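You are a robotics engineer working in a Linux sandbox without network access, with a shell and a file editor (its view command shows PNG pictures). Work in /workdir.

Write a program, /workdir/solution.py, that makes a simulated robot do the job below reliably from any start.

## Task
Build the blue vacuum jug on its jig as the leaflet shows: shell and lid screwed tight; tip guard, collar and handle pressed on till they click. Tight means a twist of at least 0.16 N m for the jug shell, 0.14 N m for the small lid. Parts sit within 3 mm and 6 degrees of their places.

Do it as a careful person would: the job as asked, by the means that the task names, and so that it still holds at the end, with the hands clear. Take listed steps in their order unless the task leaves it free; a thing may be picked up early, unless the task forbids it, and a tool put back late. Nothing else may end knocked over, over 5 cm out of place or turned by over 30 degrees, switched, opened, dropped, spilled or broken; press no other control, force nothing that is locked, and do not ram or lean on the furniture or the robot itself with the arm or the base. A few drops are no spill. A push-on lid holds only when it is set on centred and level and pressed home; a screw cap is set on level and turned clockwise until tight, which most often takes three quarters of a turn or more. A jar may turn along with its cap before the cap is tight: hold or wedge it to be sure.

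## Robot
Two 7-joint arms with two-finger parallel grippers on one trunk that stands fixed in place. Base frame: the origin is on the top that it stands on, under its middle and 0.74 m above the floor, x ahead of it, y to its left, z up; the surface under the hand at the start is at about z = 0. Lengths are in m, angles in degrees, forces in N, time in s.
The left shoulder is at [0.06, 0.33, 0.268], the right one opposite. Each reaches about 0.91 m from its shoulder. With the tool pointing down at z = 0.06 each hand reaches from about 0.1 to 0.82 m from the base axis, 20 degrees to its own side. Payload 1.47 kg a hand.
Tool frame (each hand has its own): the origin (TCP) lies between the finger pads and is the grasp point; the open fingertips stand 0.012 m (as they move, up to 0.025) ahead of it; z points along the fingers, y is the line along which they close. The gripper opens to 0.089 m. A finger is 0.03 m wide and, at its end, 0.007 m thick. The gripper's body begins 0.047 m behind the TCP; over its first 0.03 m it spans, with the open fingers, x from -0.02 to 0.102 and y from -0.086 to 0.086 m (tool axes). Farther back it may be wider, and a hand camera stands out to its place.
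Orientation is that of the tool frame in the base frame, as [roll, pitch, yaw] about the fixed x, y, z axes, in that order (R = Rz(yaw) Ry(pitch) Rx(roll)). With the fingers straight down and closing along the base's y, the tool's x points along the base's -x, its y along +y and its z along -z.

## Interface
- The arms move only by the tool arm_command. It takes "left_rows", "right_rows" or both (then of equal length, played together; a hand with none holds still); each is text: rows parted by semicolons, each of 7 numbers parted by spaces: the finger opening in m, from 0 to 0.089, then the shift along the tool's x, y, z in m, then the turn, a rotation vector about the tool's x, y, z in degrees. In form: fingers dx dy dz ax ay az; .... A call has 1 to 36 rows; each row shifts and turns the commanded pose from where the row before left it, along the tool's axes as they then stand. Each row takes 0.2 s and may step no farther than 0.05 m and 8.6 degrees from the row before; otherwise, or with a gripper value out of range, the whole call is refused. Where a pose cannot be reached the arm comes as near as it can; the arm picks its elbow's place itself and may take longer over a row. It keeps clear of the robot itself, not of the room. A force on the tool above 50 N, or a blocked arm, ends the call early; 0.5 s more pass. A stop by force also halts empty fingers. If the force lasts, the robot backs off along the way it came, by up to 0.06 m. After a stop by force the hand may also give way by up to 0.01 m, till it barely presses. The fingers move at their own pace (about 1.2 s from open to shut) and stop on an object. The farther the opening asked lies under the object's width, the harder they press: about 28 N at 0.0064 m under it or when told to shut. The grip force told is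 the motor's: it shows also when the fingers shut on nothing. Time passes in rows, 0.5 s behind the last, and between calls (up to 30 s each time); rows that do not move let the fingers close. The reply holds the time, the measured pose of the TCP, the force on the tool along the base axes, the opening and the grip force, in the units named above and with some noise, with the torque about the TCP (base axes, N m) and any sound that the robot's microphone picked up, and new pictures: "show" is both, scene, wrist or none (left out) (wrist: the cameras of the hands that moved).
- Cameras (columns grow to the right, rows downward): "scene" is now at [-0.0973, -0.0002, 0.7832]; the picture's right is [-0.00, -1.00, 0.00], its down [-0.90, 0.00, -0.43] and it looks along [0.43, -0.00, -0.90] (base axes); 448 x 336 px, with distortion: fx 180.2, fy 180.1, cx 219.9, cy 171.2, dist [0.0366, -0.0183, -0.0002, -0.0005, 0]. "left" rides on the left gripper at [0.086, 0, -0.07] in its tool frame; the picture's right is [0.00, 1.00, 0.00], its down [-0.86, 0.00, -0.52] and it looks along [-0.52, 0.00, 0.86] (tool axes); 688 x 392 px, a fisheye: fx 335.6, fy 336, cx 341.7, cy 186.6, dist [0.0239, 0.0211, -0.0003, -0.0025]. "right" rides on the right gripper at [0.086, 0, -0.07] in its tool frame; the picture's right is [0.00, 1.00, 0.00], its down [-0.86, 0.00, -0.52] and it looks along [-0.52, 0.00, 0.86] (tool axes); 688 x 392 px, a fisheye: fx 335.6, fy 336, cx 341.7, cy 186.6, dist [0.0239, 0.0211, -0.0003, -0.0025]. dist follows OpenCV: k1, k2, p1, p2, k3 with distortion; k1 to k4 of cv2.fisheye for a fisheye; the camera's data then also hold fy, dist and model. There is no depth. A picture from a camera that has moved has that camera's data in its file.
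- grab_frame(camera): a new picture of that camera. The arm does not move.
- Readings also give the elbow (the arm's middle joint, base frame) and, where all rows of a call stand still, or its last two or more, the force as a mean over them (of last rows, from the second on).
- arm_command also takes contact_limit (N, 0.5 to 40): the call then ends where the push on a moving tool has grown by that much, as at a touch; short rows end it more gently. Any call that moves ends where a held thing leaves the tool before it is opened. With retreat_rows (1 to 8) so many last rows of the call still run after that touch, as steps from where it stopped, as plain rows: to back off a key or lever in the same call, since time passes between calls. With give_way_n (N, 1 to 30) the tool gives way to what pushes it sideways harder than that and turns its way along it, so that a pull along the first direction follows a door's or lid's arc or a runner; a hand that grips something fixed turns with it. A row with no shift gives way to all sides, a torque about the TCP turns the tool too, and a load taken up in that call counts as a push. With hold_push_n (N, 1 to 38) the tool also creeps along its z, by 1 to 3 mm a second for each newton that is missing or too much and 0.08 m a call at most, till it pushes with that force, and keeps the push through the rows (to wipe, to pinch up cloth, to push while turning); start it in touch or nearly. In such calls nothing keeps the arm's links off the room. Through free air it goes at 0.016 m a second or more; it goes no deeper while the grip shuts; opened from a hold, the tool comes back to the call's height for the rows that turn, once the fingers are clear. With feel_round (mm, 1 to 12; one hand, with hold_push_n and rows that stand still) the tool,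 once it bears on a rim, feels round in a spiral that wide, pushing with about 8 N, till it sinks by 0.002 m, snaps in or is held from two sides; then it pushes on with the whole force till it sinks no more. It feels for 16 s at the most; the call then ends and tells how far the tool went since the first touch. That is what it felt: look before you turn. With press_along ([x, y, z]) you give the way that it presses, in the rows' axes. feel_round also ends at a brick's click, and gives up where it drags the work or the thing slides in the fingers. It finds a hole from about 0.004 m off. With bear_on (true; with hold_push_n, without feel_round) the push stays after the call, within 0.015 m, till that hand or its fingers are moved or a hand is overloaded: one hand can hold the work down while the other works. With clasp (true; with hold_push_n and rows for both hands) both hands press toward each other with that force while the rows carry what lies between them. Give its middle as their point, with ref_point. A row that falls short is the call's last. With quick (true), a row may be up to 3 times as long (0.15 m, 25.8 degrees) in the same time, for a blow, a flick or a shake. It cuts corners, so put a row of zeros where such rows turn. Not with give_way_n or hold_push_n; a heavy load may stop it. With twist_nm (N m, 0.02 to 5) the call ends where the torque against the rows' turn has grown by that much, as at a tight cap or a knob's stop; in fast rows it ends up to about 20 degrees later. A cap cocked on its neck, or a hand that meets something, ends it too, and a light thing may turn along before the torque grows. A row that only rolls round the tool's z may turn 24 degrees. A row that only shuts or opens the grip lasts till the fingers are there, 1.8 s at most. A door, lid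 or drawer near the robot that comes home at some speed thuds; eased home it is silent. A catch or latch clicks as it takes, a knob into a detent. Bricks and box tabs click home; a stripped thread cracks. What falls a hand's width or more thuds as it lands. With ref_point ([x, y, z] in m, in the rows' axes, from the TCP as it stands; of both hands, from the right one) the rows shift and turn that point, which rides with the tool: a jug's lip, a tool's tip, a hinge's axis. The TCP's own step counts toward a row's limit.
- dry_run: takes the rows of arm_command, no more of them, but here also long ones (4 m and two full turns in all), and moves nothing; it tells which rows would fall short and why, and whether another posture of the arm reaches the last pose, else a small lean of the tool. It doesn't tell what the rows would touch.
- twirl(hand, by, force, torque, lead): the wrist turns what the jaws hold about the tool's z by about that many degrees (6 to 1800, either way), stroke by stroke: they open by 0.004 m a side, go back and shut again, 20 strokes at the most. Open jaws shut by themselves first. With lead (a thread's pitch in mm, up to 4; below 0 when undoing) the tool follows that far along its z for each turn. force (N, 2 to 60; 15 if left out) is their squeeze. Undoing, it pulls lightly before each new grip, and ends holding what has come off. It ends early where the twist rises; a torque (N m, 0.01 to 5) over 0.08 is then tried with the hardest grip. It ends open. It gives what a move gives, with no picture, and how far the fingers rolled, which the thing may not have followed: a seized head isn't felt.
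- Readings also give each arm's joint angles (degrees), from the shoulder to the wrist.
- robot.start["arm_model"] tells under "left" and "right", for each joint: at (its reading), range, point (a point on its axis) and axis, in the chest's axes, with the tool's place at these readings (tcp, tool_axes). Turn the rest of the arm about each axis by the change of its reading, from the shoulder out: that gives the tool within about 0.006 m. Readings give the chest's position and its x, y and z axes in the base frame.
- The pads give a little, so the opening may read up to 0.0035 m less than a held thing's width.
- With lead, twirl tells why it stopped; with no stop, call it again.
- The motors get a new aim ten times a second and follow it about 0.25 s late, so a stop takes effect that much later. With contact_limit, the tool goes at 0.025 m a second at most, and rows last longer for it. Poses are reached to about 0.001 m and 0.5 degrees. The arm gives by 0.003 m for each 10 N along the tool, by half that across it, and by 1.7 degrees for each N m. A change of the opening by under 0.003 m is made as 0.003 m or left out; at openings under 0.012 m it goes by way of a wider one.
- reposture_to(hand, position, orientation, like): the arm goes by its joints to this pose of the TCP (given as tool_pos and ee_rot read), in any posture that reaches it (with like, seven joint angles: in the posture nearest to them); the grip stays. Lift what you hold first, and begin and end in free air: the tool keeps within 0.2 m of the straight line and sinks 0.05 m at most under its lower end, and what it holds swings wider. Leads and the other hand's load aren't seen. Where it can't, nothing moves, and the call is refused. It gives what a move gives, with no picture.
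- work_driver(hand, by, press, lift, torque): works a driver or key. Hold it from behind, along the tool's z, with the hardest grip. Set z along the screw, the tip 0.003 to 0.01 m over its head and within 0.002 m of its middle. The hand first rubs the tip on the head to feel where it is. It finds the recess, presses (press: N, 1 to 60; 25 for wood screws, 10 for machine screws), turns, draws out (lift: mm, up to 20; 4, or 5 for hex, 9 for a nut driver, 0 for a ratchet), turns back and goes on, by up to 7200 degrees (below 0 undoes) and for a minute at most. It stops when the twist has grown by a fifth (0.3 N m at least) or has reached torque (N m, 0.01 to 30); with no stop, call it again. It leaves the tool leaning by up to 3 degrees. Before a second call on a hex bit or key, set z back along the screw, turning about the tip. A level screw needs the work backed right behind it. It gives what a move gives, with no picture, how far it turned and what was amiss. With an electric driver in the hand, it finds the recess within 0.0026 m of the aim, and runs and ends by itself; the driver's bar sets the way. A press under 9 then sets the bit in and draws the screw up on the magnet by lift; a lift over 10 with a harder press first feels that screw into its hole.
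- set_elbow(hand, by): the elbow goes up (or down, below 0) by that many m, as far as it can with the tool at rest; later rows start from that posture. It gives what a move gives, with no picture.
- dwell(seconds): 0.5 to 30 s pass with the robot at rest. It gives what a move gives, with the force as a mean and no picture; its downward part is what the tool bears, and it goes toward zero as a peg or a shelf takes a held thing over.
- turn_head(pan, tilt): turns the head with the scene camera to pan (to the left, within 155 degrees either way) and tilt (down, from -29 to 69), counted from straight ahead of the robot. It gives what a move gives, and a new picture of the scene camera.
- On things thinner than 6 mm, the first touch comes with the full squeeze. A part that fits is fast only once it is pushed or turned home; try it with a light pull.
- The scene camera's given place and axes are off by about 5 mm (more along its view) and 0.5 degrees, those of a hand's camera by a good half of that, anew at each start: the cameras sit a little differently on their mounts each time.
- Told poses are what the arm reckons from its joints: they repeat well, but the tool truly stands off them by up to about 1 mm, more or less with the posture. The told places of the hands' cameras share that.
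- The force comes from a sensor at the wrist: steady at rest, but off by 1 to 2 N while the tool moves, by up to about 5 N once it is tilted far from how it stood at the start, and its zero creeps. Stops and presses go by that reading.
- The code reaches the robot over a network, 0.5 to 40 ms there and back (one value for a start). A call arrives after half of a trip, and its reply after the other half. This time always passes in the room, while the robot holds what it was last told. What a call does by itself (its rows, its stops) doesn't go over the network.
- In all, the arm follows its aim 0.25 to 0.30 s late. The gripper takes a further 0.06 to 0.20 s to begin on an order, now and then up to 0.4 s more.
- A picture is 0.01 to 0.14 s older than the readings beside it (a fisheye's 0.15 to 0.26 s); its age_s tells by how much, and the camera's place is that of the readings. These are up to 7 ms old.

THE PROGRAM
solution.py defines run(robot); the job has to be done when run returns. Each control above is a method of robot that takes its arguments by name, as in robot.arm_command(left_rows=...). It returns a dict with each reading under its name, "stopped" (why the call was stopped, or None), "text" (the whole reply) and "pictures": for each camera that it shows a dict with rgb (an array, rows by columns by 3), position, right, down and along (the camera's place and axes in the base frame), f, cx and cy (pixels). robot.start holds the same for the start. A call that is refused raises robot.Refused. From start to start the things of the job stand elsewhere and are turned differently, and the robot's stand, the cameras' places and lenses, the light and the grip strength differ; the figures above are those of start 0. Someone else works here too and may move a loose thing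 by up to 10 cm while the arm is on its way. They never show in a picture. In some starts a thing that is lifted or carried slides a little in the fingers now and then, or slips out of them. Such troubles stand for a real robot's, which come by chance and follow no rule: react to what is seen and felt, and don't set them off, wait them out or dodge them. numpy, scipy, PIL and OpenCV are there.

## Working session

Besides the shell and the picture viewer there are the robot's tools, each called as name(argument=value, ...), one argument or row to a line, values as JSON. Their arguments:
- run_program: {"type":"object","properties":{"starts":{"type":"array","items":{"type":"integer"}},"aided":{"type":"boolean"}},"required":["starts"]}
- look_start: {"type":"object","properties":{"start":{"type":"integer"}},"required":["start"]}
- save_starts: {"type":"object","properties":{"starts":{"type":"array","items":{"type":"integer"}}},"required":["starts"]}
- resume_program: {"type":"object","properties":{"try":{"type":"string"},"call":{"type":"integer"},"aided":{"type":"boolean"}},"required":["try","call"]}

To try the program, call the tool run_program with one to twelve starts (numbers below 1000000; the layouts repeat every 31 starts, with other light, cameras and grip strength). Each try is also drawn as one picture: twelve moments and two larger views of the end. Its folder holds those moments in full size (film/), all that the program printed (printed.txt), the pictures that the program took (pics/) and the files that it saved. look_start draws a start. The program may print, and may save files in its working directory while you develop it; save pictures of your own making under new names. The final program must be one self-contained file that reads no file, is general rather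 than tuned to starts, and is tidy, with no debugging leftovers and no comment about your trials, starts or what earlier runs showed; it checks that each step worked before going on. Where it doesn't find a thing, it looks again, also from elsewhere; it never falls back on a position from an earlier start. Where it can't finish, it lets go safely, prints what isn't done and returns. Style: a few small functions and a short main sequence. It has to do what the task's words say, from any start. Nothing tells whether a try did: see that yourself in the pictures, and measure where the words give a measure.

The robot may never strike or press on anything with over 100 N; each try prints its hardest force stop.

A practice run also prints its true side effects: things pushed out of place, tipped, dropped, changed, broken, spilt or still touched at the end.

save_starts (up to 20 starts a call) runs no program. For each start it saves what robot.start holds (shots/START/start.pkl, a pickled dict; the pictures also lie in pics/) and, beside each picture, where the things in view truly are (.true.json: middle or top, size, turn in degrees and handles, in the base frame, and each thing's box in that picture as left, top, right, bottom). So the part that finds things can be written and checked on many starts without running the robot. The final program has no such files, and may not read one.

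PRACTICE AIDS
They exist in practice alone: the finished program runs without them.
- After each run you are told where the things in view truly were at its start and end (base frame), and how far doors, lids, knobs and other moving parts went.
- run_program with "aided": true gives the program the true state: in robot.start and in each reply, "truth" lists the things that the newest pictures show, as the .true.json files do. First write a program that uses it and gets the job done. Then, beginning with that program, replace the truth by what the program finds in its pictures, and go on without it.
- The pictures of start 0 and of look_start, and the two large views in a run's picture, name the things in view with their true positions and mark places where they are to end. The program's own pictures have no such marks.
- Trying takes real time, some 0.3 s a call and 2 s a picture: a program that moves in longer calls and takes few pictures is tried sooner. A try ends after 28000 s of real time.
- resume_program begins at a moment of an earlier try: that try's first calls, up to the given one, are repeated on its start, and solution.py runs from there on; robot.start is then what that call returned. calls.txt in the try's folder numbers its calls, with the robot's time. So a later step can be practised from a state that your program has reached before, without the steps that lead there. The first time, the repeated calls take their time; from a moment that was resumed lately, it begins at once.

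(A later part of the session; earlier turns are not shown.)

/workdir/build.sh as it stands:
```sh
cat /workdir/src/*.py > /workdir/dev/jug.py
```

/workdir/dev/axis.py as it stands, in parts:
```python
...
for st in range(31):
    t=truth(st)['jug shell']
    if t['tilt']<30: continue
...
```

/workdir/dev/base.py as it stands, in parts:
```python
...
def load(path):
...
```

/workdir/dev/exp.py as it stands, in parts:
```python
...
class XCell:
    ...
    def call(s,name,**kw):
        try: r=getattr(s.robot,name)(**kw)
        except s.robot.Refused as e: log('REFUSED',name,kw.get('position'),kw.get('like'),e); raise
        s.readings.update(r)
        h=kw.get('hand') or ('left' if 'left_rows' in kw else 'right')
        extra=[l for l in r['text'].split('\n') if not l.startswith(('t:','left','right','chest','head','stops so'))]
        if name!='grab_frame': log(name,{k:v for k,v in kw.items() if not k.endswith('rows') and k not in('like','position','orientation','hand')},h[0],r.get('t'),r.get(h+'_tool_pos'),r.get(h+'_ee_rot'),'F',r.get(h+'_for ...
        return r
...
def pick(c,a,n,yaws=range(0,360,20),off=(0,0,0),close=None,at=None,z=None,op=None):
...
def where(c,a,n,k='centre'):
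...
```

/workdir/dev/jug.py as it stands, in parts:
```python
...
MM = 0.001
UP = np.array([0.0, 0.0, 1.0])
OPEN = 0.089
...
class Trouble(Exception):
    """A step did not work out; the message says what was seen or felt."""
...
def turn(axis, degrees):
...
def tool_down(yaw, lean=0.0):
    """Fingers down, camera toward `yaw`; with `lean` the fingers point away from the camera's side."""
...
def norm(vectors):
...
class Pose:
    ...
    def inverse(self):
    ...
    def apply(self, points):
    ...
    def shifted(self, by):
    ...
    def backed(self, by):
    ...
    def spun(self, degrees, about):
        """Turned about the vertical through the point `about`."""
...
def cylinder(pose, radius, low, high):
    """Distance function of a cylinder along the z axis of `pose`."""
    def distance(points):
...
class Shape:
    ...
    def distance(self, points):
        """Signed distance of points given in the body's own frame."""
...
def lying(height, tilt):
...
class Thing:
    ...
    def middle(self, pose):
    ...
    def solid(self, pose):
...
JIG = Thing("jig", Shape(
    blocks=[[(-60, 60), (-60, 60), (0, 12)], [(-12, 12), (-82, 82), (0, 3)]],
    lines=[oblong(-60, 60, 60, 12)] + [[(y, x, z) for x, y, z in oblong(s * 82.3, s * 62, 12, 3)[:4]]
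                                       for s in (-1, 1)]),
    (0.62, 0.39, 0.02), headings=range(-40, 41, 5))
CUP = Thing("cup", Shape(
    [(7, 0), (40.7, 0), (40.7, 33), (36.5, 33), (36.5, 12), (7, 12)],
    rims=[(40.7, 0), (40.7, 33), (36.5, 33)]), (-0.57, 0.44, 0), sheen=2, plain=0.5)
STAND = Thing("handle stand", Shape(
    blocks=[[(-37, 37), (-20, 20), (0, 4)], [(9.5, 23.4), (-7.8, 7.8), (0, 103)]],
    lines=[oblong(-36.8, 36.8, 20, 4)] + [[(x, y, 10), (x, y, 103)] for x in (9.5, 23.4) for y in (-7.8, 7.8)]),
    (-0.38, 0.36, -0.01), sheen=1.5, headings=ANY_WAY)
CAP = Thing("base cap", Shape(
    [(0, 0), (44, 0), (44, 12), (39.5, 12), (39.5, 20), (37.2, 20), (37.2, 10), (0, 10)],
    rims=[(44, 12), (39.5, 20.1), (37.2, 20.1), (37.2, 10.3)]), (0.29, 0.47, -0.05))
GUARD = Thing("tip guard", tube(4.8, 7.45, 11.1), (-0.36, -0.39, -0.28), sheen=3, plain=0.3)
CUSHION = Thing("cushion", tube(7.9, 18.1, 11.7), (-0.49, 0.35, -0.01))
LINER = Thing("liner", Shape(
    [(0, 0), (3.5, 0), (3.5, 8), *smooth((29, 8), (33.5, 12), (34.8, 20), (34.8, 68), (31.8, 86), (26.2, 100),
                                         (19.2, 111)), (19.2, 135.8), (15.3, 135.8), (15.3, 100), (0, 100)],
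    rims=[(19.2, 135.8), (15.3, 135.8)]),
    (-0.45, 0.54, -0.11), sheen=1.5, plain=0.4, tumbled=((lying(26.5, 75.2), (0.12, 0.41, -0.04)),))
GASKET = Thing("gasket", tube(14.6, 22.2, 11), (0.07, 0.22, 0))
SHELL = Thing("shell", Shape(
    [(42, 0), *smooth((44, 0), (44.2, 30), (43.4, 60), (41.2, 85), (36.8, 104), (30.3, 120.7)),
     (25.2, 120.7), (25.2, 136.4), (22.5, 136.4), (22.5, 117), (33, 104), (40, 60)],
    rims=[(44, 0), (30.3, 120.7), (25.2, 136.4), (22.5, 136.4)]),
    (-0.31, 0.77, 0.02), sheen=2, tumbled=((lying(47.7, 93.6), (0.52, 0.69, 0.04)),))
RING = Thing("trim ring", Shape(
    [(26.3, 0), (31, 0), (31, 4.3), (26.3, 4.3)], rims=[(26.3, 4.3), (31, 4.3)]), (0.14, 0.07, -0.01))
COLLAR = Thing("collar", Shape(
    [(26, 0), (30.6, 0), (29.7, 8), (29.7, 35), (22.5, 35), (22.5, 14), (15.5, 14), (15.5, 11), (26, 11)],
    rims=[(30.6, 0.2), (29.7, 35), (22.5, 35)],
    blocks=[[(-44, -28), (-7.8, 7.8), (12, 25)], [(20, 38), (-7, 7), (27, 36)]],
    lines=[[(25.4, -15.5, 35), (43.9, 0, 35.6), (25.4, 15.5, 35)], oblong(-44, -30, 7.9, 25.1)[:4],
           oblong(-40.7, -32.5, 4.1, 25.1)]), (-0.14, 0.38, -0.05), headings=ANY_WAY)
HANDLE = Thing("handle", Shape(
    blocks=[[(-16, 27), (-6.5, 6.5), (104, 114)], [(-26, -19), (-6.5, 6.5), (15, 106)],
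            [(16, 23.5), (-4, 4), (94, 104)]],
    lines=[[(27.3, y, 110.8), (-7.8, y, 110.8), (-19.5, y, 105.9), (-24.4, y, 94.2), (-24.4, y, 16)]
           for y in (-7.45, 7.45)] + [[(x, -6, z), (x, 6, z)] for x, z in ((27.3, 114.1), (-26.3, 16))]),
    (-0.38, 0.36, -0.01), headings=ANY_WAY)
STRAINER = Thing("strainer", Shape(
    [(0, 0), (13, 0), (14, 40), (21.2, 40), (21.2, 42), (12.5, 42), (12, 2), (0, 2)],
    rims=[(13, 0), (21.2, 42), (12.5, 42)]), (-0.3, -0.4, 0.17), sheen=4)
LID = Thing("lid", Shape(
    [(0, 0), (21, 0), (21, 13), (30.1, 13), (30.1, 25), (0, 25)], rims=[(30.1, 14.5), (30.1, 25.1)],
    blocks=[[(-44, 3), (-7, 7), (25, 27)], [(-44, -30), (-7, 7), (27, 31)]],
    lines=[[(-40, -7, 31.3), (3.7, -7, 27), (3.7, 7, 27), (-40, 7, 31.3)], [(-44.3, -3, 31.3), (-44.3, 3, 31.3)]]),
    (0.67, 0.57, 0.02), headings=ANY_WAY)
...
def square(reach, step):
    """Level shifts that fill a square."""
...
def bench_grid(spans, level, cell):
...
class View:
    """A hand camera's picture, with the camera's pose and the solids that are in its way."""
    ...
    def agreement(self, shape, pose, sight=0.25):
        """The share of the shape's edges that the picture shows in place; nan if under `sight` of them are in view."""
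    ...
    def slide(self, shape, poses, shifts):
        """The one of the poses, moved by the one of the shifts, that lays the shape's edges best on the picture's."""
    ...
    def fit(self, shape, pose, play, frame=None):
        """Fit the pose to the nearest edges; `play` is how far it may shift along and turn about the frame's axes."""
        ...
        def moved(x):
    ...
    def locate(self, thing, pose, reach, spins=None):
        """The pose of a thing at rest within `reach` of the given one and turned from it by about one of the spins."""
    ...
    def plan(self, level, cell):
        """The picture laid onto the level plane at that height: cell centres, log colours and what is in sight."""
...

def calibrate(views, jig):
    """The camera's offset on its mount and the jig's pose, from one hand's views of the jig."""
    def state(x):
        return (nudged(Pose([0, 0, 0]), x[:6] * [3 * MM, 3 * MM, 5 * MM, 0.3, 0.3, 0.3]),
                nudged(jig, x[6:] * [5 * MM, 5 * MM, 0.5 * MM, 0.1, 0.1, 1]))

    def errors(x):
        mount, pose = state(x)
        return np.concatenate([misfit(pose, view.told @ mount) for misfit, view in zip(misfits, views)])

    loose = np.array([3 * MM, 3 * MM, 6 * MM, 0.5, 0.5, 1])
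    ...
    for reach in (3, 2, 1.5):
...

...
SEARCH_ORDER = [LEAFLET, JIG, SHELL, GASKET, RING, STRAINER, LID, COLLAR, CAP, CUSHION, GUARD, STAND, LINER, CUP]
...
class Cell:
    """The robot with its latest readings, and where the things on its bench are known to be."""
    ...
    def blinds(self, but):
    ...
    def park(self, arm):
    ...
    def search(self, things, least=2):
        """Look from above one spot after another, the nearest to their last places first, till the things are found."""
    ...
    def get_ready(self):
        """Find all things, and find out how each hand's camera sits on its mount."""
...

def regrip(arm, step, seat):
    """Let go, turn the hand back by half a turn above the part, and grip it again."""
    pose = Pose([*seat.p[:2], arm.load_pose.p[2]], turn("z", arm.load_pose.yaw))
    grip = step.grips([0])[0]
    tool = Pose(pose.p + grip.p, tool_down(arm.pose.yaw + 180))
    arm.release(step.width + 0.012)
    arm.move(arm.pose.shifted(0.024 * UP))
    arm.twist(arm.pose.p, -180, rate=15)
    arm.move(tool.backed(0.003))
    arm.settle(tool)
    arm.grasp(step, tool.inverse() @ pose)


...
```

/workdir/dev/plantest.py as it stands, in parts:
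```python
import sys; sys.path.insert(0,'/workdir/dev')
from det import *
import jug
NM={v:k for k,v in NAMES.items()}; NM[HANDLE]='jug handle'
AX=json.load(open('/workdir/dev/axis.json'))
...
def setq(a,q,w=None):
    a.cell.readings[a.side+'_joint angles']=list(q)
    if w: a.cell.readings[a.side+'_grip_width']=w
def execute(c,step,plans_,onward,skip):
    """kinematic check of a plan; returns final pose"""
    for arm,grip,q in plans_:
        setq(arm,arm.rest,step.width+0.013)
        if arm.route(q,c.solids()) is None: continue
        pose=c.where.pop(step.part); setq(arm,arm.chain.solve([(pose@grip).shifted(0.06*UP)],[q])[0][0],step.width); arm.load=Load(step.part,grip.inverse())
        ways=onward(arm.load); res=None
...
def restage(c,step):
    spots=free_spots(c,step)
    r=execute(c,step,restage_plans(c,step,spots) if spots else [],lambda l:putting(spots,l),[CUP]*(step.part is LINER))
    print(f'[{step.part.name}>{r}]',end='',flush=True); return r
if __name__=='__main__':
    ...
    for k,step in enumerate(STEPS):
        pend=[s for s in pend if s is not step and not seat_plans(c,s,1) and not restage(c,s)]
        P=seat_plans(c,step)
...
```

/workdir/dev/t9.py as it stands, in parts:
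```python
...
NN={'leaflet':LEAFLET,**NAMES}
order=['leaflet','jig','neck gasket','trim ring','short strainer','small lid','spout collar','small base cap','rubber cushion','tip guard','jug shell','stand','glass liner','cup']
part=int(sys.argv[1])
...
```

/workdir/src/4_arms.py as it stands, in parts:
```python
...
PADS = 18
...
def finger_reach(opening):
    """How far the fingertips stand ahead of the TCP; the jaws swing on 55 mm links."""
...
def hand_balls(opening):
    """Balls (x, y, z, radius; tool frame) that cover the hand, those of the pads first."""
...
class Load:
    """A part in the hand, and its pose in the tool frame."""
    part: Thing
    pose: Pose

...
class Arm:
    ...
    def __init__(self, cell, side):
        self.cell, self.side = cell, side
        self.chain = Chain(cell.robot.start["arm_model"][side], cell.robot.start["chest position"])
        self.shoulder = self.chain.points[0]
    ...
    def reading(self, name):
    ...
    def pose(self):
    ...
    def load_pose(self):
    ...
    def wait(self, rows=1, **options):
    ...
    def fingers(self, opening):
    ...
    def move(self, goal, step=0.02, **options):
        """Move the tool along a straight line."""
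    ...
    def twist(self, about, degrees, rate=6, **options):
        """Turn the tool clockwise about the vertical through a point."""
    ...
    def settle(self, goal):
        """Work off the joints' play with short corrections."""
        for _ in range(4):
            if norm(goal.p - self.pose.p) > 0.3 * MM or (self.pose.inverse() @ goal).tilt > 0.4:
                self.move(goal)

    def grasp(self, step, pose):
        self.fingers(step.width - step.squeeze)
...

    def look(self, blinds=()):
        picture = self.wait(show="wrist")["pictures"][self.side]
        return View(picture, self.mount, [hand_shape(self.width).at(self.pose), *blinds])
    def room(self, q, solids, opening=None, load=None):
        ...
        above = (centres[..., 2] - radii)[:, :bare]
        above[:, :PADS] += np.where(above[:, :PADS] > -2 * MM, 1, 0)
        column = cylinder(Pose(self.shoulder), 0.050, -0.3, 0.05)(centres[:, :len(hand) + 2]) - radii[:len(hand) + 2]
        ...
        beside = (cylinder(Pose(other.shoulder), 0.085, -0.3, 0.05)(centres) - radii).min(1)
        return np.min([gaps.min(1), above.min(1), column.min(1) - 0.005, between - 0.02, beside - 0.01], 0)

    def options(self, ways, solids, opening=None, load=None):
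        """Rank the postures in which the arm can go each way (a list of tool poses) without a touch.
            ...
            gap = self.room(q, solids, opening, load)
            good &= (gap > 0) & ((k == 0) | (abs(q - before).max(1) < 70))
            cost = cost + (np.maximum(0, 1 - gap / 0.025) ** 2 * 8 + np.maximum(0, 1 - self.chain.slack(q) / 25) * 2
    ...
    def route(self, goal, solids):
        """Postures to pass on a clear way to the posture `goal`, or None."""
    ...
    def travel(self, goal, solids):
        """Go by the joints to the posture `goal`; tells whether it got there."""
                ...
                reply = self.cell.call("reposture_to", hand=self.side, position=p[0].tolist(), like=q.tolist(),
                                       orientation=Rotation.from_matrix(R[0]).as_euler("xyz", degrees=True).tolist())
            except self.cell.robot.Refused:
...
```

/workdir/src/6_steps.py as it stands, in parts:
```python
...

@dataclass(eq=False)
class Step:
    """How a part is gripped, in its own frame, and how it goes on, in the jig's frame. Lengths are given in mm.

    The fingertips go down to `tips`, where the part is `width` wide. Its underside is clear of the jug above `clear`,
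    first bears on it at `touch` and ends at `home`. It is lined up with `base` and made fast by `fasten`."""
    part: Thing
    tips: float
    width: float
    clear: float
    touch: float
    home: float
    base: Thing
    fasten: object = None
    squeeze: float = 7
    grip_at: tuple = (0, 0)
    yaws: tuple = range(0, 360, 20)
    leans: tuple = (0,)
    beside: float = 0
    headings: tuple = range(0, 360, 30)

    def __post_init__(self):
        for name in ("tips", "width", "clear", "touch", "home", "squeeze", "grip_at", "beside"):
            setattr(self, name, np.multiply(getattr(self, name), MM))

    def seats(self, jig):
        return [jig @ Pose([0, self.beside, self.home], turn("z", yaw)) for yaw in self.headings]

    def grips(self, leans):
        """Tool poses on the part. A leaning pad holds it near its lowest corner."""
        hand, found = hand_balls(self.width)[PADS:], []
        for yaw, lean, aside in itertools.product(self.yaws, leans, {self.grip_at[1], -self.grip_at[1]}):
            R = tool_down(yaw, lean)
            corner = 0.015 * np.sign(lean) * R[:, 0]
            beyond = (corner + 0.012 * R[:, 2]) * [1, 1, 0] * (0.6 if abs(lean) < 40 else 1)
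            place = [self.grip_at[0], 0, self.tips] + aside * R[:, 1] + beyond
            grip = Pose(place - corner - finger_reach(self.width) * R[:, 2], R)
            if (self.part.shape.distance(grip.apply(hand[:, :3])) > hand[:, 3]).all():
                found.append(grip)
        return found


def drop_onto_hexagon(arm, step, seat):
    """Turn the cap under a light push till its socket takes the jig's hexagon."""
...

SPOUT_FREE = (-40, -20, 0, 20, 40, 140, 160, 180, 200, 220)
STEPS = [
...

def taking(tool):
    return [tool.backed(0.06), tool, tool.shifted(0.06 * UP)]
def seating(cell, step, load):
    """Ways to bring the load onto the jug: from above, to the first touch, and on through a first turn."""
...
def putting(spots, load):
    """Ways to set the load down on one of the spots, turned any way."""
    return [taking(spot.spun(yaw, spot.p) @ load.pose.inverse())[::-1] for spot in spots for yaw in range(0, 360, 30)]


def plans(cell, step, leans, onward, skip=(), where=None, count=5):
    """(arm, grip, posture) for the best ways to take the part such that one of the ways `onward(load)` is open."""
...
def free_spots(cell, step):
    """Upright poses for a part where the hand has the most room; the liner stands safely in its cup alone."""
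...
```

```bash
cd /workdir && python - <<'E'
p='src/6_steps.py'
s=open(p).read()
a=s.index('@dataclass(eq=False)\nclass Step'); b=s.index('def drop_onto_hexagon')
s=s[:a]+'''@dataclass(eq=False)
class Hold:
    """A way to grip a part, in its own frame: the fingertips go down to `tips`, where it is `width` wide."""
    tips: float
    width: float
    squeeze: float = 0.007
    along: float = 0.0
    aside: float = 0.0
    yaws: tuple = range(0, 360, 20)
    leans: tuple = (0, 20, -20, 35, -35)

    @property
    def opening(self):
        return min(OPEN, self.width + 0.013)

    def tool(self, yaw, lean, aside=0.0):
        """The tool's pose on the part. A leaning pad holds it near its lowest corner."""
        R = tool_down(yaw, lean)
        corner = 0.015 * np.sign(lean) * R[:, 0]
        beyond = (corner + 0.012 * R[:, 2]) * [1, 1, 0] * (0.6 if abs(lean) < 40 else 1)
        place = [self.along, 0, self.tips] + aside * R[:, 1] + beyond
        return Pose(place - corner - finger_reach(self.width) * R[:, 2], R)

    def loads(self, part, leans):
        hand = hand_balls(self.width)[PADS:]
        tools = [self.tool(*way) for way in itertools.product(self.yaws, leans, {self.aside, -self.aside})]
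        return [Load(part, self, tool.inverse()) for tool in tools
                if (part.shape.distance(tool.apply(hand[:, :3])) > hand[:, 3]).all()]


@dataclass(eq=False)
class Step:
    """How a part goes on. Its underside is clear of the jug above `clear`, first bears on it at `touch` and ends at
    `home`. It is lined up with `base`, held with one of the `leans` and made fast by `fasten`. `spare` is a second
    hold, good only for moving it about the bench."""
    part: Thing
    hold: Hold
    clear: float
    touch: float
    home: float
    base: Thing
    fasten: object = None
    leans: tuple = (0,)
    beside: float = 0.0
    headings: tuple = range(0, 360, 30)
    spare: Hold = None

    def seats(self, jig):
        return [jig @ Pose([0, self.beside, self.home], turn("z", yaw)) for yaw in self.headings]


'''+s[b:]
a=s.index('SPOUT_FREE'); b=s.index('def taking')
s=s[:a]+'''BESIDE_LUGS = (-40, -20, 0, 20, 40, 140, 160, 180, 200, 220)
NECK_LEANS = (0, 20, -20, 45, -45, 70, -70, 90, -90)
STEPS = [
    Step(CAP, Hold(0.0125, 0.0796), 0.018, 0.017, 0.012, JIG, drop_onto_hexagon),
    Step(GUARD, Hold(0.004, 0.0148), 0.032, 0.023, 0.0225, CAP, press),
    Step(CUSHION, Hold(0.003, 0.0348, squeeze=0.0018), 0.034, 0.022, 0.022, CAP),
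    Step(LINER, Hold(0.122, 0.038, leans=NECK_LEANS), 0.034, 0.026, 0.026, CAP, leans=NECK_LEANS,
         spare=Hold(0.040, 0.0696, leans=(90, -90, 75, -75))),
    Step(GASKET, Hold(0.005, 0.008, squeeze=0.005, aside=0.0175, leans=(20, -20, 35, -35)), 0.162, 0.154, 0.1535, LINER,
         leans=(20, -20)),
    Step(SHELL, Hold(0.124, 0.0508, leans=NECK_LEANS), 0.165, 0.029, 0.024, JIG, screw,
         spare=Hold(0.082, 0.083, leans=(90, -90))),
    Step(RING, Hold(0.001, 0.0608), 0.165, 0.144, 0.144, SHELL),
    Step(COLLAR, Hold(0.018, 0.058, yaws=BESIDE_LUGS), 0.165, 0.150, 0.149, SHELL, press, headings=[-90]),
    Step(HANDLE, Hold(0.1055, 0.0149, along=0.010, yaws=(0, 180), leans=(0,)), 0.081, 0.068, 0.068, COLLAR, press,
         beside=0.056, headings=[-90]),
    Step(STRAINER, Hold(0.037, 0.041), 0.185, 0.1465, 0.129, COLLAR),
    Step(LID, Hold(0.017, 0.059, yaws=BESIDE_LUGS), 0.185, 0.1763, 0.1723, COLLAR, screw, headings=[-90]),
]


# ---------------------------------------------------------------- planning

'''+s[b:]
a=s.index('def plans(')
s=s[:a]+'''def plans(cell, loads, onward, skip=(), where=None, count=5):
    """(arm, load, posture) for the best ways to take a part such that one of the ways `onward(load)` is open."""
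    part, hold = loads[0].part, loads[0].hold
    tools = [(where or cell.where)[part] @ load.pose.inverse() for load in loads]
    loads, ways = [load for load, tool in zip(loads, tools) if tool.tilt > 115], [taking(t) for t in tools if t.tilt > 115]
    near = cell.solids([part, STAND] if part is HANDLE else [part], where)
    picks = [(cost, arm, index, q) for arm in cell.arms if ways for cost, index, q in arm.options(ways, near, hold.opening)]
    found, tried = [], set()
    for cost, arm, index, q in sorted(picks, key=lambda pick: pick[0]):
        if (arm, index) in tried or len(found) == count or len(tried) == 40:
            continue
        tried.add((arm, index))
        rest = arm.options(onward(loads[index]), cell.solids([part, *skip], where), hold.opening, loads[index])
        if rest and arm.route(q, cell.solids((), where)) is not None:
            found.append((cost + rest[0][0] - loads[index].pose.tilt / 30, arm, loads[index], q))
    return [plan[1:] for plan in sorted(found, key=lambda plan: plan[0])]


def seat_plans(cell, step, count=5):
    """Plans to take the part straight to the jug, for when all steps before it are done."""
    before = {earlier.part: earlier.seats(cell.where[JIG])[0] for earlier in STEPS[:STEPS.index(step)]}
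    return plans(cell, step.hold.loads(step.part, step.leans), lambda load: seating(cell, step, load), [JIG, *before],
                 {**cell.where, **before}, count)


def free_places(cell, part):
    """The places on the bench where the hand has the most room."""
    places = bench_grid([(0.16, 0.5), (-0.5, 0.55)], 0, 0.02).reshape(-1, 3)
    solids = cell.solids([part]) + [cylinder(cell.where[JIG], 0.09, 0, 0.2)]
    solids += [cylinder(Pose(arm.shoulder), 0.11, -0.3, 0) for arm in cell.arms]
    room = np.min([solid(places) for solid in solids], 0)
    scores = np.where(room > part.shape.radius + 0.02, np.minimum(room, 0.14) - 0.08 * norm(places - cell.where[JIG].p), -1)
    found = []
    while len(found) < 5 and scores.max() > -1:
        found.append(places[scores.argmax()])
        scores[norm(places - found[-1]) < 0.12] = -1
    return found


def goals(cell, part, upright):
    """Poses in which to set a part down, upright or lying. The liner stands safely in its cup alone."""
    if upright and part is LINER:
        return [cell.where[CUP].shifted(4.5 * MM * UP)]
    rest = Pose() if upright else part.tumbled[0][0]
    return [Pose(place - part.middle(rest) * [1, 1, 0]) @ rest for place in free_places(cell, part)]


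def restage_plans(cell, step):
    """Plans to move a part to a better place: upright if that can be done, else lying as it does."""
    lies = cell.where[step.part].tilt > 45
    for hold, upright in [(step.hold, True), (step.hold, False), (step.spare, False)][:3 if lies else 1]:
        spots = goals(cell, step.part, upright)
        found = spots and hold and plans(cell, hold.loads(step.part, hold.leans), lambda load: putting(spots, load),
                                         [CUP] * (upright and step.part is LINER))
        if found:
            return found, spots
    return [], []
'''
s=s.replace("    return [taking(spot.spun(yaw, spot.p) @ load.pose.inverse())[::-1] for spot in spots for yaw in range(0, 360, 30)]","    return [taking(spot.spun(yaw, load.part.middle(spot)) @ load.pose.inverse())[::-1]\n            for spot in spots for yaw in range(0, 360, 30)]")
open(p,'w').write(s)
p='src/4_arms.py'
s=open(p).read()
s=s.replace('''    """A part in the hand, and its pose in the tool frame."""
    part: Thing
''','''    """A part in the hand, how it is held, and its pose in the tool frame."""
    part: Thing
    hold: "Hold"
''').replace("good &= (gap > 0)","good &= (gap > 0.002)").replace("between - 0.02,","between - 0.03,")
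s=s.replace("above[:, :PADS] > -2 * MM, 1, 0)","above[:, :PADS] > -2 * MM, 1, 0)")
open(p,'w').write(s)
p='dev/plantest.py'
s=open(p).read()
s=s.replace("for arm,grip,q in plans_:\n        setq(arm,arm.rest,step.width+0.013)","for arm,load,q in plans_:\n        grip=load.pose.inverse(); setq(arm,arm.rest,load.hold.opening)").replace(",step.width); arm.load=Load(step.part,grip.inverse())",",load.hold.width); arm.load=load")
s=s.replace('''    spots=free_spots(c,step)
    r=execute(c,step,restage_plans(c,step,spots) if spots else [],''','''    P,spots=restage_plans(c,step)
    r=execute(c,step,P,''').replace("print(f'[{step.part.name}>{r}]'","print(f'[{step.part.name}>{r}{\"L\"*(c.where[step.part].tilt>45)}]'")
s=s.replace("not seat_plans(c,s,1) and not restage(c,s)]","not seat_plans(c,s,1) and (not restage(c,s) or not seat_plans(c,s,1))]")
open(p,'w').write(s)
E
sh build.sh; export OMP_NUM_THREADS=1; timeout 560 python dev/plantest.py "range(0,31,2)" > /tmp/a.txt 2>&1 & timeout 560 python dev/plantest.py "range(1,31,2)" > /tmp/b.txt 2>&1; wait; cat /tmp/a.txt /tmp/b.txt
```

```text
0: [shell>l90][base cap>l35]lllrlllrrrr  12 s
2: [cushion>l35][shell>l70][lid>r35][base cap>l35]lllllrlrrlr  24 s
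4: [tip guard>l35][cushion>l20]lll(l20)lrrlrll  13 s
6: [cushion>r20][shell>l90]lrr(l45)llrlrll  13 s
8: [cushion>l35][shell>r70]rrllrllrrrr  12 s
10: [shell>l90][strainer>l35][base cap>r20]rlllllrrlll  19 s
12: [shell>l90L]r[shell>l90]llrlrrrllr  11 s
14: [cushion>l35][shell>l70][lid>r35]lrlllrrrlrr  14 s
16: [shell>r70][base cap>l35]rllllrrlrrr  15 s
18: [shell>l90][strainer>l0]lrrlllrrllr  11 s
20: [shell>r90]lrl(l20)rrlllrr  11 s
22: [shell>l90L]l[shell>l90]rl(l20)lrllrrr  18 s
24: [cushion>l35][shell>l90][base cap>l35]rrllllrlrlr  13 s
26: [cushion>l35][strainer>r35]rrllllrrrrl  14 s
28: [shell>l90]rllrllrlrlr  15 s
30: [liner>r90L][shell>r90][strainer>r35]llr(r45)lrrlrlr  14 s
1: [shell>r90L][trim ring>l35]r[shell>r90]llllrllllr  14 s
3: [shell>r90][base cap>l35]lrl(l45)lrrrrlr  12 s
5: [cushion>l35][shell>l70]l[shell>r0]l[shell>r0]l[shell>r0]l[shell>r0]l[shell>r0] FAIL shell 0 lllll  28 s
7: [cushion>l35][shell>l90]llllllrrllr  12 s
9: [shell>r70][collar>r35][base cap>l35]lrrlrrlrrll  16 s
11: [shell>r90][collar>r35]rrr(l20)lrlrrrr  14 s
13: [shell>r90][lid>r35][base cap>l35]rllllrllrrr  15 s
15: [shell>r90][base cap>l35]llr(l45)lrrlrlr  14 s
17: [cushion>l35][shell>r90][base cap>l35]lllllrrllll  14 s
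19: [shell>r90]lll(l45)lrlrrll  12 s
21: [shell>l70][trim ring>r35]llrlllrrllr  20 s
23: [shell>l90L]r[shell>l90]llllllrlll  12 s
25: [shell>r70][strainer>r35]lll(l45)lllrrrr  13 s
27: [shell>r70]rrrllllrrlr  13 s
29: [cushion>l35][shell>l90]rrllrlrrrll  11 s
```

```bash
cd /workdir && python - <<'E'
p='src/6_steps.py'
s=open(p).read()
a=s.index('def seat_plans(')
s=s[:a]+'''def seat_plans(cell, step, count=5, lying_at=None):
    """Plans to take the part straight to the jug, for when all steps before it are done."""
    before = {earlier.part: earlier.seats(cell.where[JIG])[0] for earlier in STEPS[:STEPS.index(step)]}
    where = {**before, **cell.where, **{part: pose for part, pose in before.items() if part not in cell.built},
             step.part: lying_at or cell.where[step.part]}
    return plans(cell, step.hold.loads(step.part, step.leans), lambda load: seating(cell, step, load), [JIG, *before],
                 where, count)


def free_places(cell, part):
    """Places on the bench, first those where the hand has the most room."""
    places = bench_grid([(0.16, 0.5), (-0.5, 0.55)], 0, 0.02).reshape(-1, 3)
    solids = cell.solids([part]) + [cylinder(cell.where[JIG], 0.09, 0, 0.2)]
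    solids += [cylinder(Pose(arm.shoulder), 0.11, -0.3, 0) for arm in cell.arms]
    room = np.min([solid(places) for solid in solids], 0)
    scores = np.minimum(room, 0.14) - 0.08 * norm(places - cell.where[JIG].p)
    scores[room < part.shape.radius + 0.02] = -1
    while scores.max() > -1:
        place = places[scores.argmax()]
        scores[norm(places - place) < 0.10] = -1
        yield place


def goals(cell, step, upright):
    """Poses in which to set a part down, upright or lying. The liner stands safely in its cup alone."""
    part = step.part
    if upright and part is LINER:
        return [cell.where[CUP].shifted(4.5 * MM * UP)]
    rest = Pose() if upright else part.tumbled[0][0]
    spots = (Pose(place - part.middle(rest) * [1, 1, 0]) @ rest for place in free_places(cell, part))
    return list(itertools.islice((spot for spot in spots if not upright or seat_plans(cell, step, 1, spot)), 5))


def restage_plans(cell, step):
    """Plans to move a part to a better place, upright if that can be done, else lying, and the poses to aim for."""
    lies = cell.where[step.part].tilt > 45
    for hold, upright in [(step.hold, True), (step.hold, False), (step.spare, False)][:3 if lies else 1]:
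        spots = goals(cell, step, upright)
        found = spots and hold and plans(cell, hold.loads(step.part, hold.leans), lambda load: putting(spots, load),
                                         [CUP] * (upright and step.part is LINER))
        if found:
            return found, spots
    return [], []
'''
s=s.replace('''    where = {**before, **cell.where, **{part: pose for part, pose in before.items() if part not in cell.built},
             step.part: lying_at or cell.where[step.part]}
''','''    where = {**cell.where, **before, step.part: lying_at or cell.where[step.part]}
''')
a=s.index('def regrip('); b=s.index('BESIDE_LUGS')
s=s[:a]+'''def regrip(arm, step, seat):
    """Let go, turn the hand back by half a turn above the part, and grip it again."""
    pose = Pose([*seat.p[:2], arm.load_pose.p[2]], turn("z", arm.load_pose.yaw))
    load = Load(step.part, step.hold, step.hold.tool(arm.pose.yaw + 180 - pose.yaw, 0).inverse())
    arm.release()
    arm.move(arm.pose.shifted(0.024 * UP))
    arm.twist(arm.pose.p, -180, rate=15)
    arm.settle(pose @ load.pose.inverse())
    arm.grasp(load)


'''+s[b:]
open(p,'w').write(s)

p='src/4_arms.py'
s=open(p).read()
a=s.index('    def grasp(self'); b=s.index('    def look(self')
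s=s[:a]+'''    def grasp(self, load):
        self.fingers(load.hold.width - load.hold.squeeze)
        self.load = load
        self.check_grip()

    def check_grip(self):
        hold = self.load.hold
        if not -min(0.0035, 0.8 * hold.squeeze) < self.width - hold.width < 0.003:
            raise Trouble(f"the fingers stand at {self.width / MM:.1f} mm, not at {hold.width / MM:.1f}")

    def release(self):
        opening, self.load = self.load.hold.width + 0.009, None
        self.fingers(opening)

'''+s[b:]
open(p,'w').write(s)
E
cat > src/7_work.py <<'E'


# ---------------------------------------------------------------- handling

def close_look(cell, arm, part, reach, spins=None):
    """Bring the part's pose up to date from a picture; tells whether it is still there."""
    view = arm.look(cell.blinds(part))
    pose = view.locate(part, cell.where[part], reach, spins)
    if part is LINER and pose.tilt < 45:
        pose = view.fit(part.shape, pose, np.array([MM, MM, 2 * MM, 1, 1, 0]))
    if not view.agreement(part.shape, pose) > 0.8 * part.plain:
        return False
    cell.where[part] = pose
    return True


def take(cell, choices):
    """Go to a part by the first of the plans that works, and lift it. Returns the arm, or None if the part has moved."""
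    for arm, load, q in choices:
        arm.fingers(load.hold.opening)
        if arm.travel(q, cell.solids()):
            break
        cell.park(arm)
    else:
        raise Trouble("no arm gets to it")
    part, grip = load.part, load.pose.inverse()
    planned = cell.where[part] @ grip
    if not close_look(cell, arm, part, 0.010):
        cell.search([part])
        return None
    tool = cell.where[part] @ grip
    if norm(tool.p - planned.p) > 0.012 or (planned.inverse() @ tool).angle > 12:
        cell.park(arm)
        return None
    arm.move(tool.backed(0.055))
    if arm.move(tool.backed(0.003), step=0.01, contact_limit=8)["stopped"]:
        raise Trouble("the fingers met something beside it")
    arm.settle(tool)
    if not close_look(cell, arm, part, 0.003, [0]):
        raise Trouble("it is not between the fingers")
    arm.settle(cell.where[part] @ grip)
    arm.grasp(load)
    del cell.where[part]
    arm.move(arm.pose.shifted(0.016 * UP), step=0.004)
    arm.move(arm.pose.shifted(0.044 * UP), step=0.011)
    arm.check_grip()
    return arm


def refit_load(arm, view):
    """See how the part lies in the hand now, for it may have slid or swung between the pads."""
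    shape, tool = arm.load.part.shape, arm.pose
    pads = tool.backed(0.008 - finger_reach(arm.width))
    play = np.array([MM, 0.2 * MM, MM, 0.3, 1.5, 0.3])
    swung = [pads @ Pose(R=turn("y", angle)) @ pads.inverse() @ arm.load_pose for angle in range(-21, 22, 3)]
    slid = view.slide(shape, swung, square(0.009, 0.5 * MM)[:, [0, 2, 1]] @ tool.R.T)
    poses = [view.fit(shape, pose, play, pads) for pose in (arm.load_pose, slid)]
    shares = [view.agreement(shape, pose, 0.1) for pose in poses]
    if not max(shares) > 0.6 * arm.load.part.plain:
        raise Trouble("it is not seen in the hand")
    arm.load.pose = tool.inverse() @ poses[int(shares[1] > shares[0] + 0.08)]


def aim(arm, pose):
    """The tool's pose that brings the part in the hand to that pose."""
    return pose @ arm.load.pose.inverse()


def lower(arm, pose, depth):
    """Lower the load gently, to `depth` under that pose at most; returns how far above the pose it came to bear."""
    for _ in range(3):
        free = arm.reading("force")[2]
        stopped = arm.move(arm.pose.shifted((pose.p[2] - depth - arm.load_pose.p[2]) * UP), step=0.004,
                           contact_limit=4)["stopped"]
        if not stopped or arm.load_pose.p[2] < pose.p[2] + 0.002 or abs(arm.reading("force")[2] - free) > 1.5:
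            break
    arm.check_grip()
    return arm.load_pose.p[2] - pose.p[2]


def let_go(cell, arm):
    cell.where[arm.load.part] = arm.load_pose
    arm.release()
    arm.move(arm.pose.backed(0.012), step=0.004)
    arm.move(arm.pose.backed(0.045))


def put_down(cell, arm, spots):
    part = arm.load.part
    way = arm.go(putting(spots, arm.load), [CUP] * (part is LINER))
    if not way:
        raise Trouble("there is no way to a free place")
    spot = way[1] @ arm.load.pose
    refit_load(arm, arm.look())
    arm.settle(aim(arm, spot.shifted(0.04 * UP)))
    arm.move(aim(arm, spot.shifted(0.006 * UP)), step=0.01, contact_limit=6)
    lower(arm, spot, 0.003)
    let_go(cell, arm)
    cell.where[part] = spot


def restage(cell, step):
    """Move a part to a better place on the bench; tells whether there was a way to."""
    choices, spots = restage_plans(cell, step)
    arm = choices and take(cell, choices)
    if arm:
        print(f"moving the {step.part.name} to a free place")
        put_down(cell, arm, spots)
        cell.park(arm)
    return bool(choices)


def line_up(cell, arm, step, seat):
    """The seat, corrected by where a picture shows the part that it is on."""
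    view = arm.look()
    refit_load(arm, view)
    view.blinds += [step.part.solid(arm.load_pose), *cell.blinds(step.base)]
    known = cell.where[step.base]
    seen = view.fit(step.base.shape, view.locate(step.base, known, 0.003, [0]),
                    np.array([MM, MM, 0, 0, 0, 0]))
    if not view.agreement(step.base.shape, seen, 0.15) > 0.8 * step.base.plain:
        seen = known
    top = step.base.shape.height * UP
    return Pose([*(seen.apply(top) + step.beside * cell.where[JIG].R[:, 1])[:2], seat.p[2]], seat.R)


def put_on(cell, arm, step):
    way = arm.go(seating(cell, step, arm.load), [JIG, *cell.built])
    if not way:
        raise Trouble("there is no way to the jig")
    seat = (way[1] @ arm.load.pose).shifted((step.home - step.touch) * UP)
    arm.check_grip()
    for height in [step.clear + 0.015] + [step.touch + 0.012] * (step.part is SHELL):
        arm.move(aim(arm, seat.shifted((height - step.home) * UP)), step=0.01, contact_limit=6)
        seat = line_up(cell, arm, step, seat)
        arm.settle(aim(arm, seat.shifted((height - step.home - 0.008) * UP)))
    cell.heard = ""
    touch = seat.shifted((step.touch - step.home) * UP)
    if lower(arm, touch, step.touch - step.home + 0.001) > 0.002:
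        arm.wait(5, hold_push_n=8, feel_round=3)
        if lower(arm, touch, step.touch - step.home + 0.001) > 0.002:
            raise Trouble(f"it stays {(arm.load_pose.p[2] - step.touch) / MM:.0f} mm too high")
    if step.fasten:
        step.fasten(arm, step, seat)
    let_go(cell, arm)
    return seat


def inspect(cell, arm, step, seat):
    """Check by a picture that the part sits where it should."""
    part, view = step.part, arm.look(cell.blinds(step.part))
    pose = view.fit(part.shape, view.locate(part, seat, 0.003), np.array([MM, MM, MM, 1, 1, 2 * (len(part.headings) > 1)]))
    share = view.agreement(part.shape, pose, 0.15)
    if not share > 0.8 * part.plain:
        raise Trouble("it is not seen in its place")
    cell.where[part] = pose
    off = seat.inverse() @ pose
    if norm(part.middle(pose) - part.middle(seat)) > 0.003 or off.tilt > 5 or abs(off.yaw) > 6:
        raise Trouble(f"it sits {norm(part.middle(pose) - part.middle(seat)) / MM:.1f} mm and {off.angle:.0f} degrees off")


def make_room(cell, step):
    """Move the parts that would be out of reach at their turn, while they can still be reached."""
    for later in STEPS[STEPS.index(step) + 1:]:
        for _ in range(3):
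            if seat_plans(cell, later, 1) or not restage(cell, later):
                break


def fetch(cell, step):
    for _ in range(6):
        choices = seat_plans(cell, step)
        arm = choices and take(cell, choices)
        if arm:
            return arm
        if not choices and not restage(cell, step):
            raise Trouble("no arm can reach it")
    raise Trouble("it does not stay where it is")


def install(cell, step):
    make_room(cell, step)
    arm = fetch(cell, step)
    inspect(cell, arm, step, put_on(cell, arm, step))
    cell.built.append(step.part)
    cell.park(arm)


def run(robot):
    cell = Cell(robot)
    cell.get_ready()
    for step in STEPS:
        install(cell, step)
E
python - <<'E'
p='/workdir/src/1_geometry.py'
s=open(p).read()
s=s.replace('''    @property
    def tilt(self):''','''    @property
    def angle(self):
        return math.degrees(Rotation.from_matrix(self.R).magnitude())

    @property
    def tilt(self):''')
open(p,'w').write(s)
p='/workdir/src/4_arms.py'
s=open(p).read()
s=s.replace("(self.pose.inverse() @ goal).tilt > 0.4","(self.pose.inverse() @ goal).angle > 0.5")
open(p,'w').write(s)
E
cat > dev/harness.py <<'E'
"""dev wrapper: logs calls, keeps pictures and states"""
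import sys,os,pickle,time,traceback,functools
sys.path.insert(0,'/workdir/dev')
import jug
from jug import *
np.set_printoptions(precision=4,suppress=True,linewidth=200)
T0=time.time(); N=[0]; PICS=[]; TRUTH={}
NM={CAP:'small base cap',GUARD:'tip guard',CUSHION:'rubber cushion',LINER:'glass liner',GASKET:'neck gasket',SHELL:'jug shell',RING:'trim ring',COLLAR:'spout collar',STRAINER:'short strainer',LID:'small lid',HANDLE:'jug handle'}
ALL={t.name:t for t in [*SEARCH_ORDER,HANDLE]}
def log(*a): print(f'{N[0]:3d} {time.time()-T0:4.0f}s',*a,file=open('log.txt','a'))
def fmt(p): return 'None' if p is None else f'{(p.p*1000).round(1)} t{p.tilt:.1f} y{p.yaw:.1f}'
def vs(th,p):
    t=TRUTH.get(NM.get(th))
    if t is None or p is None: return ''
    c=np.array(t['centre']); m=th.middle(p)
    if th is HANDLE: m=p.apply([0,0,0.0645])
    return f"| err {((m-c)*1000).round(1)} truth t{t['tilt']} y{t['yaw']}"
_call=Cell.call
def call(s,name,**kw):
    try: r=_call(s,name,**kw)
    except s.robot.Refused as e: log('   REFUSED',name,kw.get('position'),np.round(kw.get('like',0)),e); raise
    N[0]+=1
    h=kw.get('hand') or ('left' if 'left_rows' in kw else 'right')
    extra=[l for l in r['text'].split('\n') if not l.startswith(('t:','left','right','chest','head','stops so'))]
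    rows=kw.get(h+'_rows','')
    log('   .',name[:3],h[0],rows.count(';')+1,{k:v for k,v in kw.items() if not k.endswith('rows') and k not in('like','position','orientation','hand')} or '',r.get('t'),r.get(h+'_tool_pos'),r.get(h+'_ee_rot'),'q7',r[h+'_joint angles'][6],'F',r.get(h+'_force'),'M',r.get(h+'_moment'),'w',r.get(h+'_grip_width'),r.get(h+'_gripper_force'),extra or '')
    if r.get('pictures'):
        TRUTH.clear(); TRUTH.update({t['name']:t for t in r.get('truth') or []})
        p=dict(r['pictures'][h]); p['rgb']=cv2.imencode('.png',p['rgb'])[1]; a=s.arms[h=='right']
        os.makedirs('looks',exist_ok=True)
        pickle.dump(dict(pic=p,truth=dict(TRUTH),side=h,width=a.width,tool=a.pose,mount=a.mount,where={k.name:v for k,v in s.where.items()},load=a.load and (a.load.part.name,a.load.pose),by=sys._getframe(4).f_code.co_name),open(f'looks/{N[0]:04d}.pkl','wb'))
    return r
Cell.call=call
SHARES=[]
_ag=View.agreement
def ag(s,*a,**k):
    r=_ag(s,*a,**k); SHARES.append(round(float(r),2)); return r
View.agreement=ag
def wrap_(owner,name,after):
    f=getattr(owner,name)
    @functools.wraps(f)
    def g(*a,**k):
        SHARES.clear(); t=time.time()
        try: r=f(*a,**k)
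        except Trouble as e: log(name,'TROUBLE',e,SHARES[-4:]); raise
        log(name,after(r,*a,**k)); return r
    setattr(owner,name,g)
wrap_(jug,'find',lambda r,th,v,h=():f'{th.name} n={len(v)} {fmt(r)} {[(round(float(d[0]),2),round(float(d[1]),2)) for d in jug.DEBUG]}' if hasattr(jug,'DEBUG') else f'{th.name} n={len(v)} {fmt(r)}')
wrap_(jug,'calibrate',lambda r,v,j:f'n={len(v)} {fmt(r[0])} jig {fmt(r[1])} {SHARES[-4:]}')
wrap_(jug,'close_look',lambda r,c,a,p,*x:f'{p.name} {r} {SHARES} {fmt(c.where.get(p))} {vs(p,c.where.get(p))}')
_rl=jug.refit_load
def rl(arm,view):
    b=arm.load.pose; SHARES.clear()
    try: _rl(arm,view)
    finally:
        pt=arm.load.part; log('refit',pt.name,SHARES,'moved',((pt.middle(arm.load.pose)-pt.middle(b))*1000).round(1),Rotation.from_matrix(arm.load.pose.R@b.R.T).as_rotvec(degrees=True).round(1),vs(pt,arm.load_pose))
jug.refit_load=rl
wrap_(jug,'line_up',lambda r,c,a,s,seat:f'{SHARES[-1:]} {fmt(r)} shift {((r.p-seat.p)*1000).round(1)}')
wrap_(jug,'lower',lambda r,a,*x:f'{r*1000:.1f}')
wrap_(jug,'inspect',lambda r,c,a,s,seat:f'{s.part.name} {SHARES} {fmt(seat.inverse()@c.where[s.part])} {vs(s.part,c.where[s.part])}')
wrap_(jug,'restage',lambda r,c,s:f'{s.part.name} {r} {fmt(c.where.get(s.part))}')
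_take=jug.take
def take(c,ch):
    a,l,q=ch[0]; log('take',l.part.name,a.side,'lean',round(180-l.pose.tilt),q.round()); return _take(c,ch)
jug.take=take
def state(c): return dict(where={k.name:v for k,v in c.where.items()},built=[t.name for t in c.built],mounts=[a.mount for a in c.arms],n=N[0],model=c.robot.start['arm_model'],chest=c.robot.start['chest position'])
_install=jug.install
def install(c,step):
    log('=== STEP',step.part.name); pickle.dump(state(c),open(f'state_{N[0]}.pkl','wb'))
    return _install(c,step)
jug.install=install
class RB:
    def __init__(s,robot,S): s._r=robot; s.start={**robot.start,'arm_model':S['model'],'chest position':S['chest']}
    def __getattr__(s,n): return getattr(s._r,n)
def resume(robot,path):
    S=pickle.load(open(path,'rb')); N[0]=S['n']
    def ready(c):
        c.where={ALL[k]:v for k,v in S['where'].items()}; c.built=[ALL[k] for k in S['built']]; c.missing=set()
        for a,m in zip(c.arms,S['mounts']): a.mount=m; a.opening=a.width
    Cell.get_ready=ready; inst=jug.install
    jug.install=lambda c,s: None if s.part in c.built else inst(c,s)
    go(RB(robot,S))
def go(robot):
    try: jug.run(robot)
    except Exception as e: log(traceback.format_exc()); print('EXC',repr(e)[:200])
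    log('END')
E
cat > solution.py <<'E'
import sys; sys.path.insert(0,'/workdir/dev')
import harness
def run(robot): harness.go(robot)
E
sh build.sh; python -c "import solution"; python dev/plantest.py "[5,12]"
```

```text
5: [cushion>l35][shell>l90]llrl[noroute] FAIL gasket 1 llllll  26 s
12: [shell>l90L]r[shell>l70]llrlrrrllr  14 s
```

run_program(
  starts=[101,106],
  aided=true,
)

```text
start 101: the program ran to its end; ended at 139 s after 57 calls; force stops 0; side effects: none; picture: runs/037_start101/film.png
truly, at the start (base frame, m): small base cap middle [0.369, -0.106, 0.01], turned 72.0 degrees; rubber cushion middle [0.162, 0.303, 0.006], turned -57.0 degrees; glass liner middle [0.485, 0.311, 0.068], turned -117.0 degrees; neck gasket middle [0.402, 0.184, 0.006], turned -55.0 degrees; trim ring middle [0.245, -0.168, 0.002], turned -58.0 degrees; short strainer middle [0.189, -0.011, 0.021], turned 99.0 degrees; tip guard middle [0.323, 0.163, 0.006], turned -1.0 degrees; jug shell middle [0.204, 0.224, 0.043], turned 94.0 degrees; spout collar middle [0.273, -0.297, 0.018], turned -71.0 degrees; jug handle middle [0.415, -0.251, 0.064], turned 90.0 degrees; small lid middle [0.496, -0.39, 0.016], turned 126.0 degrees; leaflet middle [0.566, 0.015, 0.133], turned -89.0 degrees
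truly, at the end (base frame, m): small base cap middle [0.369, -0.106, 0.01], turned 72.0 degrees; rubber cushion middle [0.162, 0.303, 0.006], turned -57.0 degrees; glass liner middle [0.485, 0.311, 0.068], turned -117.0 degrees; neck gasket middle [0.402, 0.184, 0.006], turned -55.0 degrees; trim ring middle [0.245, -0.168, 0.002], turned -58.0 degrees; short strainer middle [0.189, -0.011, 0.021], turned 99.0 degrees; tip guard middle [0.323, 0.163, 0.006], turned -1.0 degrees; jug shell middle [0.204, 0.224, 0.043], turned 94.0 degrees; spout collar middle [0.273, -0.297, 0.018], turned -71.0 degrees; jug handle middle [0.415, -0.251, 0.064], turned 90.0 degrees; small lid middle [0.496, -0.39, 0.016], turned 126.0 degrees
EXC Trouble('the fingers stand at 33.2 mm, not at 34.8')

start 106: the program ran to its end; ended at 279 s after 157 calls; force stops 0; side effects: asm base is still touched; asm guard is still touched; picture: runs/037_start106/film.png
truly, at the start (base frame, m): small base cap middle [0.219, 0.377, 0.01], turned -154.0 degrees; rubber cushion middle [0.374, -0.073, 0.006], turned 129.0 degrees; glass liner middle [0.405, 0.28, 0.072], turned -90.0 degrees; neck gasket middle [0.345, 0.382, 0.006], turned 75.0 degrees; trim ring middle [0.128, 0.052, 0.002], turned 159.0 degrees; short strainer middle [0.416, -0.374, 0.021], turned 96.0 degrees; tip guard middle [0.485, 0.292, 0.006], turned -15.0 degrees; jug shell middle [0.396, 0.129, 0.043], turned -13.0 degrees; spout collar middle [0.288, -0.137, 0.018], turned 1.0 degrees; jug handle middle [0.415, -0.251, 0.064], turned 90.0 degrees; small lid middle [0.229, -0.301, 0.016], turned 43.0 degrees; leaflet middle [0.584, 0.01, 0.133], turned -90.0 degrees
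truly, at the end (base frame, m): small base cap middle [0.28, 0.01, 0.022], turned 146.0 degrees; rubber cushion middle [0.374, -0.073, 0.006], turned 129.0 degrees; glass liner middle [0.405, 0.28, 0.072], turned -90.0 degrees; neck gasket middle [0.345, 0.382, 0.006], turned 75.0 degrees; trim ring middle [0.128, 0.052, 0.002], turned 159.0 degrees; short strainer middle [0.416, -0.374, 0.021], turned 96.0 degrees; tip guard middle [0.283, 0.006, 0.029], turned -102.0 degrees; jug shell middle [0.279, -0.459, 0.068], turned -78.0 degrees; spout collar middle [0.288, -0.137, 0.018], turned 1.0 degrees; jug handle middle [0.415, -0.251, 0.064], turned 90.0 degrees; small lid middle [0.229, -0.301, 0.016], turned 43.0 degrees; leaflet middle [0.584, 0.01, 0.133], turned -90.0 degrees
moving the shell to a free place
/workdir/dev/jug.py:1224: UserWarning: Gimbal lock detected. Setting third angle to zero since it is not possible to uniquely determine all angles.
  way = arm.go(putting(spots, arm.load), [CUP] * (part is LINER))
moving the base cap to a free place
EXC Trouble('it does not click')
```

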